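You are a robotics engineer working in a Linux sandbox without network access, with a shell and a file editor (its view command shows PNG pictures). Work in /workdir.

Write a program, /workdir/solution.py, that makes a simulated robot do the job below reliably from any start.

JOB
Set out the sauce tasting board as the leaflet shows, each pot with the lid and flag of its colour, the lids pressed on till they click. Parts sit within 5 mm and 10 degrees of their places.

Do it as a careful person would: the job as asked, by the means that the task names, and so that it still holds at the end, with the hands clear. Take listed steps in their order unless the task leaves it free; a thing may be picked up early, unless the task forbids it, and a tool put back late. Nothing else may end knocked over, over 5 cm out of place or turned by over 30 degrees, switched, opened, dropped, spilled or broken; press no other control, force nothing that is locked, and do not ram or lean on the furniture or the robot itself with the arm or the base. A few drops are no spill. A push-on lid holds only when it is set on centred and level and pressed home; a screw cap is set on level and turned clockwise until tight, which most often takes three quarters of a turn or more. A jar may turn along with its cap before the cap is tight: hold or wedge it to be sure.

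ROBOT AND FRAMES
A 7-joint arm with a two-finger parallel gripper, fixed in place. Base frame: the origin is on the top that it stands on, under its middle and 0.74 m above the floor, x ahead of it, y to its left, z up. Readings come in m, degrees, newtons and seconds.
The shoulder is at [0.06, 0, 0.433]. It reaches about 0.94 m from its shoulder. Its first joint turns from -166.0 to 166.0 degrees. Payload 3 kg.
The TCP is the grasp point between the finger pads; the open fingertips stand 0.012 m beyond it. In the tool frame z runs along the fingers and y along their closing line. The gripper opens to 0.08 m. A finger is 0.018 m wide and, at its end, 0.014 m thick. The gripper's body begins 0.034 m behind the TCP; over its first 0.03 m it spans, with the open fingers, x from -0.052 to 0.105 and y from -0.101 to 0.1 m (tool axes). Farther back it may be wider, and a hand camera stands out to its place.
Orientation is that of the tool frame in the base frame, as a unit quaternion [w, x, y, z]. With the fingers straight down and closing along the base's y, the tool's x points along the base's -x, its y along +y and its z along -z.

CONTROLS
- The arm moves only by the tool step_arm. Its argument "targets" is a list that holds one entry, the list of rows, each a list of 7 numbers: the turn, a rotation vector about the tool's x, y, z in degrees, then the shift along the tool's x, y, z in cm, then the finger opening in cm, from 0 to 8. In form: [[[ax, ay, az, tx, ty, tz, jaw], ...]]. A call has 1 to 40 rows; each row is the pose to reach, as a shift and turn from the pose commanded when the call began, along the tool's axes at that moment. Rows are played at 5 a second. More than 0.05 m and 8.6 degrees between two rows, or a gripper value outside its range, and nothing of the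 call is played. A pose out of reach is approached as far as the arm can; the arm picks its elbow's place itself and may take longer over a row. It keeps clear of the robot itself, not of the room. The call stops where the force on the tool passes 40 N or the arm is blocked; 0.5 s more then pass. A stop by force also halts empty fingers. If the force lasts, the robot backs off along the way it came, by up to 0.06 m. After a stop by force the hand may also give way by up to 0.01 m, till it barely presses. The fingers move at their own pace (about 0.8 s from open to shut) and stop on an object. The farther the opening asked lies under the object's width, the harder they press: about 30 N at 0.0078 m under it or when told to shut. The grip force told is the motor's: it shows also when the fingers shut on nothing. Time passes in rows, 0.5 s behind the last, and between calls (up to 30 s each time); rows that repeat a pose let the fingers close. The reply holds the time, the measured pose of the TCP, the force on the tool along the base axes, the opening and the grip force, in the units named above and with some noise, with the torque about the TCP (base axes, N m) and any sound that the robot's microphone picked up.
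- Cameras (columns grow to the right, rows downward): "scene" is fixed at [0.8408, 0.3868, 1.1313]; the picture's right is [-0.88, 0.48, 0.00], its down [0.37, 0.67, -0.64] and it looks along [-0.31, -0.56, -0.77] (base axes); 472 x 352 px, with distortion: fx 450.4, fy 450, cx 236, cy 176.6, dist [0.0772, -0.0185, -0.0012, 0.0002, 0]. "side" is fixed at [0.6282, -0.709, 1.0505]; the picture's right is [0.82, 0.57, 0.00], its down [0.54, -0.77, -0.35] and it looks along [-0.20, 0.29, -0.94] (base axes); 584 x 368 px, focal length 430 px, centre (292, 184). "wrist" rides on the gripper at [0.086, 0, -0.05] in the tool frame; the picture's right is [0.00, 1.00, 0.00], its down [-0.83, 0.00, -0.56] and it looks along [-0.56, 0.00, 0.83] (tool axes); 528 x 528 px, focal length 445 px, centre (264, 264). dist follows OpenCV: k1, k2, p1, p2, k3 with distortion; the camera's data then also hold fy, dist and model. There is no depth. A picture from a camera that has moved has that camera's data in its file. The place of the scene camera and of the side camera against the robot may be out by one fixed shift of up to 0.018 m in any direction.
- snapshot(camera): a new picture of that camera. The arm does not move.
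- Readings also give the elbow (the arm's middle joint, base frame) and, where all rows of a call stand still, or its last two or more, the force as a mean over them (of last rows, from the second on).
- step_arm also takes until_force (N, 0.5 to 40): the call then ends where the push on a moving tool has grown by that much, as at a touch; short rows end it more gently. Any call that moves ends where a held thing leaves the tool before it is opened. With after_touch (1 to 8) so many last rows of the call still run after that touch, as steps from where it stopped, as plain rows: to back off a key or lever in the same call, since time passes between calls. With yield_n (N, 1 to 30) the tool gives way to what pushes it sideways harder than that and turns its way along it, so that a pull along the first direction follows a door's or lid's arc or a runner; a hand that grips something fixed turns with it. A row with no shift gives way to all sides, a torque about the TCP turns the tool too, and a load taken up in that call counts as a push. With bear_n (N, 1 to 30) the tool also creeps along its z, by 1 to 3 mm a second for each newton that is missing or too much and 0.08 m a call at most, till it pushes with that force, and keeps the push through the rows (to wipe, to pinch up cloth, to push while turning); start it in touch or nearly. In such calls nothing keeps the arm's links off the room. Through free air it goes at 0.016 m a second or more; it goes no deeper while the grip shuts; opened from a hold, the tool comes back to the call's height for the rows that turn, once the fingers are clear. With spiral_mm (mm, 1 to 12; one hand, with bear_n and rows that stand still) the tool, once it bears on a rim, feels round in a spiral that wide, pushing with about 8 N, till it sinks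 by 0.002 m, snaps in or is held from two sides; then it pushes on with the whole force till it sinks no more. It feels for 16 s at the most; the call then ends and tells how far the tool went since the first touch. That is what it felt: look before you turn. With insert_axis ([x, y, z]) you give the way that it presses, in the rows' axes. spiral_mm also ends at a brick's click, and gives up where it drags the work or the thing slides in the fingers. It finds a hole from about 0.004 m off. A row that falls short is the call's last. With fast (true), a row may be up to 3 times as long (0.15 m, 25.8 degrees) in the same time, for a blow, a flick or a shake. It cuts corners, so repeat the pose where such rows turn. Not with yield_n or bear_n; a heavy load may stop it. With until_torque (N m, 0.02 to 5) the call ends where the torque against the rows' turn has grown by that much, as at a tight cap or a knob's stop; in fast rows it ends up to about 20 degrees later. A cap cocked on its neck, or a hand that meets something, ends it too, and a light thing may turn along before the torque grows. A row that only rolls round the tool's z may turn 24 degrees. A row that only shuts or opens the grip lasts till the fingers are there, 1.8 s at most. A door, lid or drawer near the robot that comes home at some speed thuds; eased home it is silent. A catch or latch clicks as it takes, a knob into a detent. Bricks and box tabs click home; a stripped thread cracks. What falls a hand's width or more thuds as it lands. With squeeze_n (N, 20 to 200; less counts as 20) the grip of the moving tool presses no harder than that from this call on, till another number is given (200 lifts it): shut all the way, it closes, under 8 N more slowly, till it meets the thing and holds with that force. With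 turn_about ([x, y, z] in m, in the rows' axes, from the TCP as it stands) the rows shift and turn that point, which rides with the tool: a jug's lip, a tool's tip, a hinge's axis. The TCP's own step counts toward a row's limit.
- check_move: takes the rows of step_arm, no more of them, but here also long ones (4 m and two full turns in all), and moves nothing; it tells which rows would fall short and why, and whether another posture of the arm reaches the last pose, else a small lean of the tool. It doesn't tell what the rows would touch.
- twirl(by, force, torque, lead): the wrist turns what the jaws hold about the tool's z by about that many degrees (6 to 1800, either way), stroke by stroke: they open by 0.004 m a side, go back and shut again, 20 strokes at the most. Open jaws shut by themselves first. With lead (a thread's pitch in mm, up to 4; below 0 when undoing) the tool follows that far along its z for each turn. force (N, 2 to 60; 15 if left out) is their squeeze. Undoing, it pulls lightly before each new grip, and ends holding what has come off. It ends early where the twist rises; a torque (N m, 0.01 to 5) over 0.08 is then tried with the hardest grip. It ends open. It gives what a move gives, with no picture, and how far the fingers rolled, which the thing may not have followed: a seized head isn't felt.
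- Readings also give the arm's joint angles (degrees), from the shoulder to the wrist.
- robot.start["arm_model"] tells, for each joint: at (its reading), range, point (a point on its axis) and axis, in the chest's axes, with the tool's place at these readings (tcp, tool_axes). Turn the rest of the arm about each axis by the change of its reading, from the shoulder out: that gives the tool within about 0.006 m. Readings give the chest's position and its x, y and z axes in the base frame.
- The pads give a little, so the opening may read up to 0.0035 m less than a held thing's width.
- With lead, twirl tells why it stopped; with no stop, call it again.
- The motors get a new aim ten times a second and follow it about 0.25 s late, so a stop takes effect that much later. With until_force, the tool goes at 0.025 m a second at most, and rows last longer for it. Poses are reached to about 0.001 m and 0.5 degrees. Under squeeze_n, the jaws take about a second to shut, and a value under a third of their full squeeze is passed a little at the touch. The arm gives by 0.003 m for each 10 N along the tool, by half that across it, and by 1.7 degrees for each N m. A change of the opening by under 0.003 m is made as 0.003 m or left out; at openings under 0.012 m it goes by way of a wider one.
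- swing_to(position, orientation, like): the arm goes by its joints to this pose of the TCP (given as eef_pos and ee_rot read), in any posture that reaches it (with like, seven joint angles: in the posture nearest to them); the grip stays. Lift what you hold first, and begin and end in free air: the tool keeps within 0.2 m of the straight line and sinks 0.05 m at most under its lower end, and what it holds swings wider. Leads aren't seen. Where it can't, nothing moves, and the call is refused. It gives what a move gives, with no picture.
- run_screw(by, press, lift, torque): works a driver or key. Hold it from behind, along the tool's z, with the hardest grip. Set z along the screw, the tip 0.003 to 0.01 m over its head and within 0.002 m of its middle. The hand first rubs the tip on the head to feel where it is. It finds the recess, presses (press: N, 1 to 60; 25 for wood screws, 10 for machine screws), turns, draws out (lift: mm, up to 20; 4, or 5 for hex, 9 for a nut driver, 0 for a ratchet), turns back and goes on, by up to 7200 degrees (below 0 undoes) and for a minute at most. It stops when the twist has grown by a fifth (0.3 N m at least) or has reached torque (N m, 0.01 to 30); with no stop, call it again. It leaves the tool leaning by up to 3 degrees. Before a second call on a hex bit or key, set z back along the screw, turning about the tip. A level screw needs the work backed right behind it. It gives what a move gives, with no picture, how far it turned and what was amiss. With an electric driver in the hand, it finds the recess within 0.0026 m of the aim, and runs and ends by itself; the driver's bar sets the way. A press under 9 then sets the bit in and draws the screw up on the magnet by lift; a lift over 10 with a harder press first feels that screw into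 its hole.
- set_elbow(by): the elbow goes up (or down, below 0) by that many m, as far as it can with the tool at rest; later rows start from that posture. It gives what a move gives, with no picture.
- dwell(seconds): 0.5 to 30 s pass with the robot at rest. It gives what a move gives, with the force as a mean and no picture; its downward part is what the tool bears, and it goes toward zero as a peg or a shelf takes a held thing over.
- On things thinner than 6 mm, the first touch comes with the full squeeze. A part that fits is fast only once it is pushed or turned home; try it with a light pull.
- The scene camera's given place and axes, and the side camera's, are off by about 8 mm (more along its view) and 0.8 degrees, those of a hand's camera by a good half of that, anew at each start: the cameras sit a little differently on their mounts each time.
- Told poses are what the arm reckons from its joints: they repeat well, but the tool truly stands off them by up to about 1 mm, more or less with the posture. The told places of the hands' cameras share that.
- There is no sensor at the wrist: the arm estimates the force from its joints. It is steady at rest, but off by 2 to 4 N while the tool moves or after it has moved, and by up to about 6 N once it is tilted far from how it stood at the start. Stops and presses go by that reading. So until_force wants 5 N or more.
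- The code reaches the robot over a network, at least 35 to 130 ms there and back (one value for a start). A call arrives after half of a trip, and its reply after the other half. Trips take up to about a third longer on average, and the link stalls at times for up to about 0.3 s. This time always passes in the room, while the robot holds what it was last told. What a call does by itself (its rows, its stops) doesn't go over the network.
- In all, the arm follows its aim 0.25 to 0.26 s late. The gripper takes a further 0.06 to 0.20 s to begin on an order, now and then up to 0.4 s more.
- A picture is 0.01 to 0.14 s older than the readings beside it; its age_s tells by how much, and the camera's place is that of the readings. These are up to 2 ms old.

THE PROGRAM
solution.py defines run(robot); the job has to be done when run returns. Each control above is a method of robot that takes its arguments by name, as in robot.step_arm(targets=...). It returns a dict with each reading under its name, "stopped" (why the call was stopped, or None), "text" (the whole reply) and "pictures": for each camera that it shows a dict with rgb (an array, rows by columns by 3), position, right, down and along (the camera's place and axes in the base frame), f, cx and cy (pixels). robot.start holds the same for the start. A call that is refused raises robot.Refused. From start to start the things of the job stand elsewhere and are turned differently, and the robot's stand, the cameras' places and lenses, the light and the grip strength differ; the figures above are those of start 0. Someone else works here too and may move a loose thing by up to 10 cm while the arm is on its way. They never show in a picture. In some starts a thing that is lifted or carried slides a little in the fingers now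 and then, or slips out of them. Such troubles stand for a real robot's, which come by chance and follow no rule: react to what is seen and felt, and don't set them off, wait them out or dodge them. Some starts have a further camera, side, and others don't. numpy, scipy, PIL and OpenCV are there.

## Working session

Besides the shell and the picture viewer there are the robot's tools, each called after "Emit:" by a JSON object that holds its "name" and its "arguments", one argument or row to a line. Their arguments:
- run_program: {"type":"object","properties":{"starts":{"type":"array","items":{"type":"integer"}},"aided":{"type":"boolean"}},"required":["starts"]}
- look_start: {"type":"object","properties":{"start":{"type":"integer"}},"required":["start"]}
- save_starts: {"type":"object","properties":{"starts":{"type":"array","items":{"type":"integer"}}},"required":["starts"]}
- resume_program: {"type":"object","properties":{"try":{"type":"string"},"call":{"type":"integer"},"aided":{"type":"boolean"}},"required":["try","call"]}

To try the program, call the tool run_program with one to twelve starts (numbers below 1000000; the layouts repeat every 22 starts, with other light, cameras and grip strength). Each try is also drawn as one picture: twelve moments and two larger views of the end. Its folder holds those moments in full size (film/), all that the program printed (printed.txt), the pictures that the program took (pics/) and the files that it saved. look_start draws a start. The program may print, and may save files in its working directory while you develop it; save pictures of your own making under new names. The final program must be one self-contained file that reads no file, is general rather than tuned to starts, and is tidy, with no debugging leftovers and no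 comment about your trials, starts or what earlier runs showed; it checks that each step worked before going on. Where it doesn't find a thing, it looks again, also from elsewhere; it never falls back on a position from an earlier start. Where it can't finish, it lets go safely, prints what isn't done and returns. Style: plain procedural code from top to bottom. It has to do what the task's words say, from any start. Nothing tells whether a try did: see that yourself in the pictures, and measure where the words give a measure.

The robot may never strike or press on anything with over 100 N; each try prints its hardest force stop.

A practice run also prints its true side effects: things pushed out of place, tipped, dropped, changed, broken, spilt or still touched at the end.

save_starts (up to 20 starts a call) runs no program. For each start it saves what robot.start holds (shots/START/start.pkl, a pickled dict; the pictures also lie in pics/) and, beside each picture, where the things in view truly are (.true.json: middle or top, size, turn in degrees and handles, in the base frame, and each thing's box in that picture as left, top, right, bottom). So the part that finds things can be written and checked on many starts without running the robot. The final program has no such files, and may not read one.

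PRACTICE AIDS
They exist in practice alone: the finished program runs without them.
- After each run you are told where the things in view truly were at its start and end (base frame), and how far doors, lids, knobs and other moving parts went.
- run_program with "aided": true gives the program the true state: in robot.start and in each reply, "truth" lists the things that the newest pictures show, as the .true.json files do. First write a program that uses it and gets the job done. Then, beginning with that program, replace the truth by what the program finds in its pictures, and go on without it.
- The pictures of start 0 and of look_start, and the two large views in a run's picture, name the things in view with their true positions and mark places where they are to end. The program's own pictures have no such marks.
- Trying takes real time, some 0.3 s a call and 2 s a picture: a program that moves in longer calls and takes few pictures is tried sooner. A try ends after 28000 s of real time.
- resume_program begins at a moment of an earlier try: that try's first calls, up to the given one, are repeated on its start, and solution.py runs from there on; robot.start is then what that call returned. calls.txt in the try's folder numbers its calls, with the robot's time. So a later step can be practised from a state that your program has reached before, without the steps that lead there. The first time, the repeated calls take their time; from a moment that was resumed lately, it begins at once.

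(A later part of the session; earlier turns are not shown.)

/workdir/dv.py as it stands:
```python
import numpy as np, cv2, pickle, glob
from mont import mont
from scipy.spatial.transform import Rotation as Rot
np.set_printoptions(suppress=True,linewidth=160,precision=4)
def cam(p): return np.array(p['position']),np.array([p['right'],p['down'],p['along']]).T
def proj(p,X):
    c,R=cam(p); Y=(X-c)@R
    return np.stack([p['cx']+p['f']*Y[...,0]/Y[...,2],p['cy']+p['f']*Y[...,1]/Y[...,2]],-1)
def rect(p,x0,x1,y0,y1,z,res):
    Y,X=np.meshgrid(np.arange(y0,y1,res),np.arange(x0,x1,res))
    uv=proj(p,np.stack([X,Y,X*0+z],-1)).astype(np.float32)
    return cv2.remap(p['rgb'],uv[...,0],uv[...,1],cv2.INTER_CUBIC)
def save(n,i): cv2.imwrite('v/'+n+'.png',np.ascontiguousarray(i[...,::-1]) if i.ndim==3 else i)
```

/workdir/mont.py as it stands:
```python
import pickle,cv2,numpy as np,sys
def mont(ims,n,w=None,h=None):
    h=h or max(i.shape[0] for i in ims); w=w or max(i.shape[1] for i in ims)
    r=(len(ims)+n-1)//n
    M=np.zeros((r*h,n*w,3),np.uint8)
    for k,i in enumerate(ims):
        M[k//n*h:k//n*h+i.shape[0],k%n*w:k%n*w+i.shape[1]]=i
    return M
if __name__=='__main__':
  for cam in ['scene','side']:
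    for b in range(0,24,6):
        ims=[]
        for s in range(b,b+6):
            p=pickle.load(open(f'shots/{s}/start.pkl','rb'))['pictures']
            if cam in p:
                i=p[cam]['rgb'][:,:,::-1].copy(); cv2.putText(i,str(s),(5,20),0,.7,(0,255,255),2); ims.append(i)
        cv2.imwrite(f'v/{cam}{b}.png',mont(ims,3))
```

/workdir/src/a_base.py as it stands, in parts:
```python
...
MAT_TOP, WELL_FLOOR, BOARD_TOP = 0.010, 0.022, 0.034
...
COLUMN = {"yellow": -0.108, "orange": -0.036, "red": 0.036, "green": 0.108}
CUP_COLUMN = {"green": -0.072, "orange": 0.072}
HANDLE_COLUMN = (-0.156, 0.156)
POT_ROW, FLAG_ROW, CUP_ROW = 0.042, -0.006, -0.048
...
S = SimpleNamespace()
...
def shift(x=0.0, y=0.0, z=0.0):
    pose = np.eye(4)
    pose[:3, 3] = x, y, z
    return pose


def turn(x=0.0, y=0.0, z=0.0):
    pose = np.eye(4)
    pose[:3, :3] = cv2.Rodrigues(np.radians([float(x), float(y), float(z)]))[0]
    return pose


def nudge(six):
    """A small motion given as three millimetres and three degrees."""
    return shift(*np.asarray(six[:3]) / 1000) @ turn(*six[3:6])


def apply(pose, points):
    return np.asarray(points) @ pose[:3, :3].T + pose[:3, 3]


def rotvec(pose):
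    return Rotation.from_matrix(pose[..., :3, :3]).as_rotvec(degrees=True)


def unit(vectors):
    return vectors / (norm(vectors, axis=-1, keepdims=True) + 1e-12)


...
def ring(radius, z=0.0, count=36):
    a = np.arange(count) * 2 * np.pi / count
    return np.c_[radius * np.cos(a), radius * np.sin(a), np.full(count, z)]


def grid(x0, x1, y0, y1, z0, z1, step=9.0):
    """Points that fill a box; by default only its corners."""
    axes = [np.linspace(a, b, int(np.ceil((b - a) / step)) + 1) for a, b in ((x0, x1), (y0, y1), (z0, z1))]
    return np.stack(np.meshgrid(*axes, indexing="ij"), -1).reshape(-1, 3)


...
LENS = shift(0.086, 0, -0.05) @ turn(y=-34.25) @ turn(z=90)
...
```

View /workdir/v/a.png

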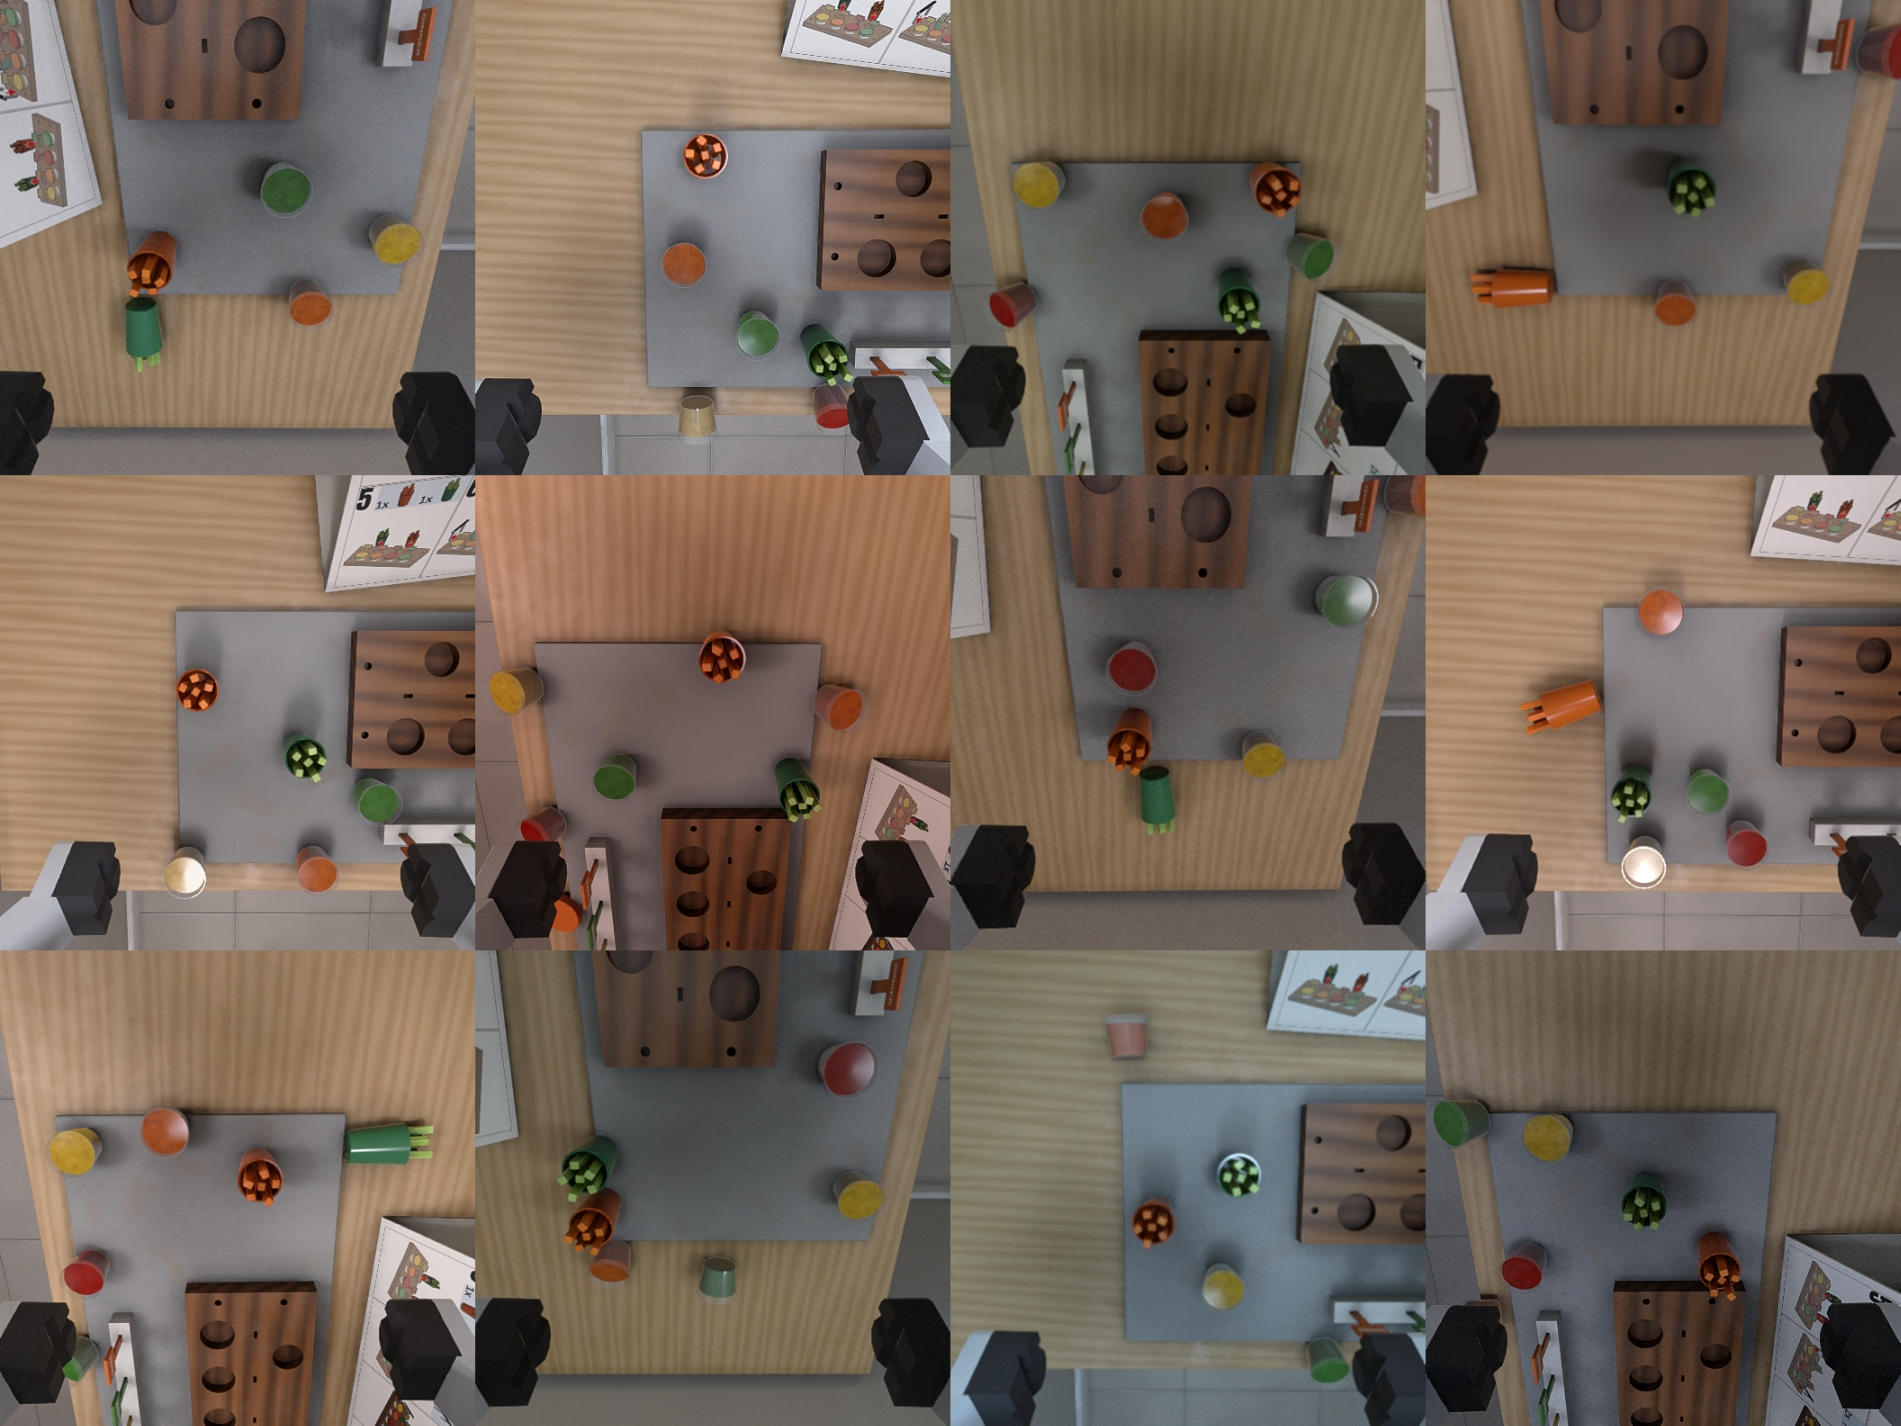

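```bash
cd /workdir; cat > src/c_see.py <<'E'
# ---------------------------------------------------------------- pictures

TONE_MIX = np.array([[0.3, 1.5, 0.0], [0.5, -1.5, 1.5], [0.2, 0.0, -1.5]], np.float32)


def make_view(picture, tool, width):
    """A picture of the hand camera, with the pose of the tool that took it."""
    tool = tool.copy()
    axes = np.array([picture["right"], picture["down"], picture["along"]]).T
    tool[:3, :3] = Rotation.from_matrix(axes @ LENS[:3, :3].T).as_matrix()
    rgb = cv2.GaussianBlur(picture["rgb"].astype(np.float32), (0, 0), 0.8)
    return SimpleNamespace(rgb=rgb, tone=np.sqrt(rgb + 4) @ TONE_MIX, tool=tool, width=width, maps={},
                           f=picture["f"], centre=np.array([picture["cx"], picture["cy"]]) - 0.5)


def project(view, points):
    local = apply(inv(view.tool @ S.lens), points)
    return view.centre + view.f * local[..., :2] / np.maximum(local[..., 2:], 1e-3)


def sample(image, pixels):
    flat = np.clip(pixels.reshape(-1, 2), -9, 9000).astype(np.float32)
    sheet = np.resize(flat, (len(flat) // 1024 + 1, 1024, 2))
    values = cv2.remap(image, sheet, None, cv2.INTER_LINEAR, borderMode=cv2.BORDER_REPLICATE)
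    return values.reshape(-1, *image.shape[2:])[:len(flat)].reshape(pixels.shape[:-1] + image.shape[2:])


def paint(mask, view, points, value=0):
    pixels = np.clip(project(view, points), -5000, 5000).round().astype(np.int32)
    cv2.fillConvexPoly(mask, cv2.convexHull(pixels), value)


def open_area(view, blockers=()):
    """1 where the picture is hidden neither by the fingers nor by the given convex bodies."""
    mask = np.ones(view.rgb.shape[:2], np.float32)
    finger = np.vstack([grid(-0.009, 0.009, 0, 0.014, -0.01, 0.012), grid(-0.011, 0.011, 0.008, 0.028, -0.04, -0.022)])
    for side in (1, -1):
        paint(mask, view, apply(view.tool, (finger + [0, view.width / 2, 0]) * [1, side, 1]))
    for body in blockers:
        paint(mask, view, body)
    return cv2.erode(mask, np.ones((7, 7)), borderValue=0)


def edge_map(view, blur):
    """Edge strength (up to 1) times cosine and sine of twice the edge's direction."""
    if blur not in view.maps:
        smooth = cv2.GaussianBlur(view.tone, (0, 0), blur)
        gx, gy = (cv2.Sobel(smooth, cv2.CV_32F, *order) * np.float32(np.hypot(blur, 1) / 8) for order in ((1, 0), (0, 1)))
        xx, xy, yy = (gx * gx).sum(2), (gx * gy).sum(2), (gy * gy).sum(2)
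        view.maps[blur] = np.dstack([xx - yy, 2 * xy]) / (xx + yy + 0.04)[..., None]
    return view.maps[blur]


def doubled(normals):
    return np.c_[normals[:, 0] ** 2 - normals[:, 1] ** 2, 2 * normals[:, 0] * normals[:, 1]]


def image_normals(view, points, tangents):
    pixels = project(view, points)
    along = unit(project(view, points + 1e-4 * tangents) - pixels)
    return pixels, np.c_[along[:, 1], -along[:, 0]]


def nearest_edges(view, pixels, normals, reach):
    """The distance along each normal to the best edge within reach, and how clear that edge is."""
    steps = np.arange(-reach - 2, reach + 2.1, 0.5)
    across = np.c_[-normals[:, 1], normals[:, 0]][:, None, None] * np.array([-2, -0.7, 0.7, 2])[:, None]
    profile = sample(view.tone, pixels[:, None, None] + normals[:, None, None] * steps[:, None, None] + across).mean(2)
    slope = norm(profile[:, 2:] - profile[:, :-2], axis=2)
    before, here, after, steps = slope[:, :-2], slope[:, 1:-1], slope[:, 2:], steps[2:-2]
    clear = here ** 2 / (here ** 2 + 0.02) * ((here >= before) & (here > after))
    best = np.arange(len(pixels)), (clear * np.sqrt(here) * np.exp(-(steps / reach) ** 2)).argmax(1)
    fraction = (before - after)[best] / np.minimum((before - 2 * here + after)[best], -1e-6) / 4
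    return steps[best[1]] + np.clip(fraction, -0.25, 0.25), clear[best]


# ---------------------------------------------------------------- the board

def loop_points(corners, spacing):
    """Points and directions along a closed line."""
    sides = np.roll(corners, -1, 0) - corners
    ends = np.cumsum(norm(sides, axis=1))
    count = max(8, int(ends[-1] / spacing))
    along = (np.arange(count) + 0.5) * ends[-1] / count
    k = np.searchsorted(ends, along)
    return np.c_[corners[k] + sides[k] - unit(sides[k]) * (ends[k] - along)[:, None], unit(sides[k])]


def board_lines():
    square = np.array([[1, 1, 0], [-1, 1, 0], [-1, -1, 0], [1, -1, 0]])
    loops = [loop_points(square * [0.08, 0.17, 0], 0.007)]
    loops += [loop_points(ring(0.0222, 0, 90) + [POT_ROW, y, 0], 0.004) for y in COLUMN.values()]
    loops += [loop_points(square * [0.0022, 0.0053, 0] + [FLAG_ROW, y, 0], 0.003) for y in COLUMN.values()]
    loops += [loop_points(ring(0.02, 0, 90) + [CUP_ROW, y, 0], 0.004) for y in CUP_COLUMN.values()]
    loops += [loop_points(ring(0.0043) + [x, y, 0], 0.002) for y in HANDLE_COLUMN for x in (-0.04, 0.04)]
    return np.vstack(loops) + [0, 0, BOARD_TOP, 0, 0, 0]


BOARD_LINES = board_lines()


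def spot_board(view, centre):
    """Slides the board's pattern over the picture as seen from above; gives the best pose and its match."""
    cell, half, size = 0.003, 170, 66
    x, y = np.meshgrid(*[np.arange(-half, half + 1) * cell] * 2)
    pixels = project(view, np.dstack([x + centre[0], y + centre[1], np.full_like(x, BOARD_TOP)]))
    edges = edge_map(SimpleNamespace(tone=sample(view.tone, pixels), maps={}), 0.8)
    edges *= sample(open_area(view), pixels)[..., None]
    best = (None, 0)
    for yaw in np.arange(0, 360, 2.0):
        points, tangents = (apply(turn(z=yaw), BOARD_LINES[:, k:k + 3]) for k in (0, 3))
        pattern = np.zeros((2 * size + 1, 2 * size + 1, 2), np.float32)
        column, row = (points[:, :2] / cell + size).round().astype(int).T
        np.add.at(pattern, (row, column), -doubled(tangents) / len(points))
        _, match, _, at = cv2.minMaxLoc(cv2.matchTemplate(edges, pattern, cv2.TM_CCORR))
        if match > best[1]:
            best = shift(*centre[:2] + (np.array(at) + size - half) * cell) @ turn(z=yaw), match
    return best


def board_edges(view, board, reach, mask):
    pixels, normals = image_normals(view, apply(board, BOARD_LINES[:, :3]), BOARD_LINES[:, 3:] @ board[:3, :3].T)
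    offsets, clear = nearest_edges(view, pixels, normals, reach)
    keep = (sample(mask, pixels) > 0.9) & (clear > 0.3)
    return BOARD_LINES[keep, :3], (pixels + offsets[:, None] * normals)[keep], (normals * clear[:, None])[keep]


def misses(view, pose, edges):
    points, pixels, normals = edges
    return ((project(view, apply(pose, points)) - pixels) * normals).sum(1)


def calibrate(views):
    """Fits the camera's seat on the hand and the board's pose to pictures from several sides."""
    masks = [open_area(view) for view in views]
    slides = grid(-0.03, 0.03, -0.03, 0.03, -0.012, 0.012, 0.003)
    guesses = []
    for view, mask in zip(views, masks):
        points = apply(S.board, BOARD_LINES[::2, :3])
        _, normals = image_normals(view, points, BOARD_LINES[::2, 3:] @ S.board[:3, :3].T)
        seen = sample(edge_map(view, 1.5) * mask[..., None], project(view, points + slides[:, None]))
        guesses.append(shift(*slides[(seen * doubled(normals)).sum((1, 2)).argmax()]) @ S.board)
    board, values = S.board, np.zeros(10)

    def errors(values):
        S.lens = LENS @ nudge(values)
        S.board = board @ nudge([*values[6:9], 0, 0, values[9]])
        return np.concatenate([misses(view, S.board, found) for view, found in zip(views, edges)]
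                              + [values[:6] * [0.03, 0.03, 0.03, 0.3, 0.3, 0.3], np.full(40, 0.3 * values[8])])

    for reach in (5, 4, 2, 1.5):
        edges = [board_edges(view, guess, reach, mask) for view, guess, mask in zip(views, guesses, masks)]
        values = least_squares(errors, values, loss="soft_l1", f_scale=reach / 5).x
        left = errors(values)
        guesses = [S.board] * len(views)
    return np.median(np.abs(left))


E
cat > off.py <<'E'
import pickle,time,sys,glob
from dv import mont,save
for f in sorted(glob.glob('src/[a-y]_*.py')): exec(compile(open(f).read(),f,'exec'))
np.set_printoptions(suppress=True,linewidth=170,precision=2)
def load(path):
    D=pickle.load(open(path,'rb')); S.robot=SimpleNamespace(start=D['start']); S.lens=LENS
    V=[]
    for e in D['log']:
        v=make_view(e['pic'],e['tool'],e['width']); v.e=e; v.tag=e['tag']; V.append(v)
    return D,V
SV=(0,1,2,4,5,6,7,8,9,10,11,12)
E
cat > t1.py <<'E'
exec(open('off.py').read())
C={}
for s in SV:
    D,V=load(f'runs/007_start{s}/log.pkl'); t=time.time()
    c=V[0].tool@LENS; cen=c[:3,3]-c[:3,2]*c[2,3]/c[2,2]
    S.board,m=spot_board(V[0],cen); t1=time.time()-t
    e=calibrate([V[k] for k in (0,2,5,8)]); d=inv(LENS)@S.lens
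    print(s,round(m,2),round(t1,1),round(time.time()-t,1),round(e,2),S.board[:3,3]*1000,rotvec(S.board)[2].round(2),d[:3,3]*1000,rotvec(d))
    C[s]=(S.board,S.lens)
pickle.dump(C,open('cal.pkl','wb'))
E
python3 t1.py
```

```text
0 0.75 1.1 1.5 0.18 [ 275.66 -359.65    0.87] 0.19 [3.1  1.94 8.38] [ 0.18 -0.11 -0.25]
1 0.84 1.0 1.4 0.15 [ 274.55 -360.58    0.81] 0.36 [ 2.95 -3.95 -0.96] [-0.32  0.2  -0.03]
2 0.82 1.0 1.4 0.26 [ 275.27 -359.97    1.2 ] 0.59 [ 0.69  4.65 -2.45] [-0.01  0.18 -0.42]
4 0.79 1.0 1.4 0.29 [ 324.92 -359.22    0.12] 0.5 [-0.59 -1.57 -0.29] [ 0.27  0.63 -0.61]
5 0.75 1.0 1.4 0.16 [ 274.96 -360.42    0.38] 0.61 [ -8.32  -4.08 -10.42] [-0.23  0.26 -0.97]
6 0.82 1.0 1.3 0.13 [ 274.46 -359.64    1.71] -0.27 [ 0.38 -2.09 -8.35] [-0.02  0.12  0.17]
7 0.82 1.0 1.4 0.26 [ 274.28 -360.09    1.18] -0.08 [-3.53  2.91 -0.85] [-0.55  0.96  0.22]
8 0.86 1.0 1.4 0.21 [410.29 324.94   0.39] 90.73 [-8.83  0.06 -3.29] [ 0.07  0.15 -0.96]
9 0.8 1.0 1.4 0.19 [ 274.88 -360.48    1.83] 0.27 [ 1.04  3.44 -3.41] [0.07 0.41 0.16]
10 0.79 1.0 1.4 0.18 [ 274.71 -359.77    1.05] 0.32 [-1.07  5.19  3.08] [ 0.02  0.17 -0.34]
11 0.73 1.0 1.4 0.27 [449.69 -59.28   0.03] 45.04 [-4.34 -3.49 -0.85] [ 0.19  0.07 -0.21]
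12 0.78 1.1 1.5 0.14 [ 274.45 -360.67    1.67] -0.05 [-1.24  4.25 -0.34] [0.17 0.3  0.41]
```

```bash
cd /workdir; python3 - <<'E'
s=open('src/c_see.py').read()
s=s.replace("""        guesses.append(shift(*slides[(seen * doubled(normals)).sum((1, 2)).argmax()]) @ S.board)
""","""        match = (seen * doubled(normals)).sum((1, 2))
        guesses.append(shift(*slides[match.argmax()]) @ S.board)
        mask *= match.max() > 40
""")
open('src/c_see.py','w').write(s)
E
cat > t1.py <<'E'
exec(open('off.py').read())
C={}
for s in SV:
    D,V=load(f'runs/007_start{s}/log.pkl'); t=time.time()
    if len(sys.argv)>1:
        for v in V:
            if sys.argv[1]=='a': v.tool[:3,3]=v.e['pic']['position']-v.tool[:3,:3]@LENS[:3,3]
            else: v.tool=v.e['tool']
    c=V[0].tool@LENS; cen=c[:3,3]-c[:3,2]*c[2,3]/c[2,2]
    S.board,m=spot_board(V[0],cen); t1=time.time()-t
    e=calibrate(V[:10]); d=inv(LENS)@S.lens
    print(s,round(e,2),S.board[:3,3]*1000,rotvec(S.board)[2].round(2),d[:3,3]*1000,rotvec(d))
    C[s]=(S.board,S.lens)
if len(sys.argv)==1: pickle.dump(C,open('cal.pkl','wb'))
E
python3 t1.py; echo; python3 t1.py a; echo; python3 t1.py c
```

```text
0 0.21 [ 275.63 -359.64    1.02] 0.04 [3.69 2.05 8.04] [ 0.18 -0.19 -0.11]
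1 0.17 [ 274.58 -360.49    1.58] -0.07 [ 4.7  -3.61 -1.88] [-0.31 -0.04  0.34]
2 0.3 [ 275.34 -359.73    1.31] -0.0 [ 3.3   4.71 -2.7 ] [-0.   -0.19  0.11]
4 0.32 [ 324.83 -359.28    0.46] 0.04 [ 1.72 -1.71 -0.7 ] [ 0.25  0.3  -0.2 ]
5 0.2 [ 275.04 -360.33    0.63] 0.1 [ -6.18  -4.03 -10.84] [-0.23 -0.03 -0.51]
6 0.17 [ 274.46 -359.8     2.07] -0.03 [-0.46 -2.01 -8.95] [-0.02  0.23 -0.04]
7 0.29 [ 274.23 -360.18    1.13] -0.19 [-2.74  2.53 -1.01] [-0.6   0.85  0.31]
8 0.24 [410.   324.98   0.62] 90.01 [-5.89  0.19 -3.69] [ 0.08 -0.26 -0.32]
9 0.2 [ 274.93 -360.4     1.91] -0.02 [ 2.29  3.37 -3.46] [0.05 0.24 0.41]
10 0.22 [ 274.69 -359.66    1.09] -0.04 [0.54 5.13 3.05] [ 0.02 -0.05 -0.03]
11 0.32 [449.71 -59.33   0.14] 45.01 [-3.82 -4.1  -1.24] [ 0.11 -0.   -0.21]
12 0.21 [ 274.37 -360.84    1.21] -0.03 [-1.3   3.77  0.34] [0.12 0.3  0.39]

0 0.23 [ 276.81 -358.48   -0.21] 0.01 [3.9  1.96 8.74] [ 0.18 -0.22 -0.11]
1 0.15 [ 273.26 -361.44    0.62] -0.05 [ 4.76 -3.67 -1.35] [-0.32 -0.04  0.35]
2 0.28 [ 275.08 -358.45    0.21] -0.03 [ 3.7   4.1  -1.86] [-0.06 -0.23  0.12]
4 0.31 [ 326.1  -358.06   -0.71] 0.05 [ 1.1  -1.97 -0.17] [ 0.23  0.37 -0.21]
5 0.21 [ 274.07 -359.4     0.51] 0.07 [ -6.59  -4.03 -14.15] [-0.26  0.01 -0.48]
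6 0.16 [ 275.33 -358.28    0.37] -0.04 [-0.02 -2.22 -7.73] [-0.02  0.18 -0.04]
7 0.28 [ 272.93 -360.72    0.16] -0.19 [-2.49  2.17 -0.48] [-0.63  0.81  0.3 ]
8 0.25 [408.64 323.69  -0.78] 90.01 [-5.81  0.05 -3.02] [ 0.06 -0.26 -0.32]
9 0.2 [ 273.73 -361.12    0.72] -0.02 [ 1.67  3.28 -2.78] [0.04 0.32 0.45]
10 0.23 [ 273.43 -360.72   -0.14] -0.05 [0.46 6.02 3.7 ] [ 0.06 -0.05 -0.02]
11 0.36 [450.79 -58.22  -0.75] 45.02 [-3.61 -2.98 -0.96] [ 0.26 -0.02 -0.23]
12 0.18 [ 274.98 -362.51    0.18] -0.03 [-1.11  3.89  0.76] [0.12 0.29 0.4 ]

0 0.29 [ 275.4  -359.72    1.09] -0.02 [3.14 1.38 8.45] [ 0.14 -0.15 -0.07]
1 0.2 [ 274.79 -360.32    0.8 ] -0.09 [ 4.73 -4.04 -0.71] [-0.29 -0.01  0.4 ]
2 0.34 [ 275.06 -359.94    2.32] 0.03 [ 2.72  4.75 -3.14] [ 0.02 -0.12  0.26]
4 0.38 [ 324.88 -359.7     0.41] 0.01 [ 0.04 -1.04 -0.71] [ 0.35  0.5  -0.13]
5 0.26 [ 275.67 -359.86    0.44] 0.08 [ -6.34  -3.24 -10.89] [-0.13 -0.01 -0.47]
6 0.21 [ 274.86 -359.78    1.24] -0.04 [-1.42 -2.76 -8.14] [-0.05  0.32 -0.  ]
7 0.27 [ 273.77 -360.52    1.46] -0.22 [-2.45  2.95 -1.29] [-0.54  0.83  0.29]
8 0.25 [409.88 324.93   0.26] 90.02 [-6.96 -0.66 -3.11] [ 0.02 -0.14 -0.26]
9 0.27 [ 274.85 -360.17   -0.28] 0.01 [ 2.66  2.2  -1.19] [0.04 0.21 0.35]
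10 0.25 [ 274.99 -360.22    0.95] -0.02 [0.44 5.17 3.39] [ 0.06 -0.08 -0.03]
11 0.38 [449.73 -59.84  -0.05] 44.93 [-4.38 -3.73 -1.41] [ 0.19  0.07 -0.11]
12 0.29 [ 274.14 -360.42    1.41] -0.05 [-0.75  5.21  0.11] [0.3  0.24 0.36]
```

```bash
cd /workdir && ls -la . src runs | head -120
```

```text
.:
total 96
drwxr-xr-x  8 agent agent  4096 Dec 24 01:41 .
drwxr-xr-x 22 root  root   4096 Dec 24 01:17 ..
-rw-r--r--  1 agent agent  2957 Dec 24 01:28 ba.py
-rw-r--r--  1 agent agent  3282 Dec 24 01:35 ba2.py
-rw-r--r--  1 agent agent  4010 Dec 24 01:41 cal.pkl
-rw-r--r--  1 agent agent   711 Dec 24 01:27 dv.py
-rw-r--r--  1 agent agent  2820 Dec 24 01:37 ex2.py
-rw-r--r--  1 agent agent  1700 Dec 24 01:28 exlib.py
-rw-r--r--  1 agent agent   700 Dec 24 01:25 mont.py
-rw-r--r--  1 agent agent   472 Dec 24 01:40 off.py
drwxr-xr-x  2 agent agent  4096 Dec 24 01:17 pics
drwxr-xr-x 18 agent agent  4096 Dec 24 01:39 runs
-rw-r--r--  1 agent agent   462 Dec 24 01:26 sheet.py
drwxr-xr-x 42 agent agent  4096 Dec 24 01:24 shots
-rw-r--r--  1 agent agent 11114 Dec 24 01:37 solution.py
drwxr-xr-x  2 agent agent  4096 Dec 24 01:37 src
drwxr-xr-x  3 agent agent  4096 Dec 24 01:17 start0
-rw-r--r--  1 agent agent   609 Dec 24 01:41 t1.py
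-rw-r--r--  1 agent agent  1336 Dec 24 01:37 t_ik.py
-rw-r--r--  1 agent agent   645 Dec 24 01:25 tr.py
drwxr-xr-x  2 agent agent  4096 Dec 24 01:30 v

runs:
total 72
drwxr-xr-x 18 agent agent 4096 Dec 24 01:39 .
drwxr-xr-x  8 agent agent 4096 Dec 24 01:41 ..
drwxr-xr-x  3 agent agent 4096 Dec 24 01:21 002_start1
drwxr-xr-x  4 agent agent 4096 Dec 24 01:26 004_start0
drwxr-xr-x  4 agent agent 4096 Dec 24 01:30 005_start2
drwxr-xr-x  4 agent agent 4096 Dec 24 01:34 006_start2
drwxr-xr-x  4 agent agent 4096 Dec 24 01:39 007_start0
drwxr-xr-x  4 agent agent 4096 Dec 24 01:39 007_start1
drwxr-xr-x  4 agent agent 4096 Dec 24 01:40 007_start10
drwxr-xr-x  4 agent agent 4096 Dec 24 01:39 007_start11
drwxr-xr-x  4 agent agent 4096 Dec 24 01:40 007_start12
drwxr-xr-x  4 agent agent 4096 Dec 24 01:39 007_start2
drwxr-xr-x  4 agent agent 4096 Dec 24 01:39 007_start4
drwxr-xr-x  4 agent agent 4096 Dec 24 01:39 007_start5
drwxr-xr-x  4 agent agent 4096 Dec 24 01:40 007_start6
drwxr-xr-x  4 agent agent 4096 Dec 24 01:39 007_start7
drwxr-xr-x  4 agent agent 4096 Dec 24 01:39 007_start8
drwxr-xr-x  4 agent agent 4096 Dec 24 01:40 007_start9

src:
total 28
drwxr-xr-x 2 agent agent 4096 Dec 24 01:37 .
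drwxr-xr-x 8 agent agent 4096 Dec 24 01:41 ..
-rw-r--r-- 1 agent agent 5378 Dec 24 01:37 a_base.py
-rw-r--r-- 1 agent agent 1751 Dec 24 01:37 b_motion.py
-rw-r--r-- 1 agent agent 7911 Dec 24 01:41 c_see.py
```

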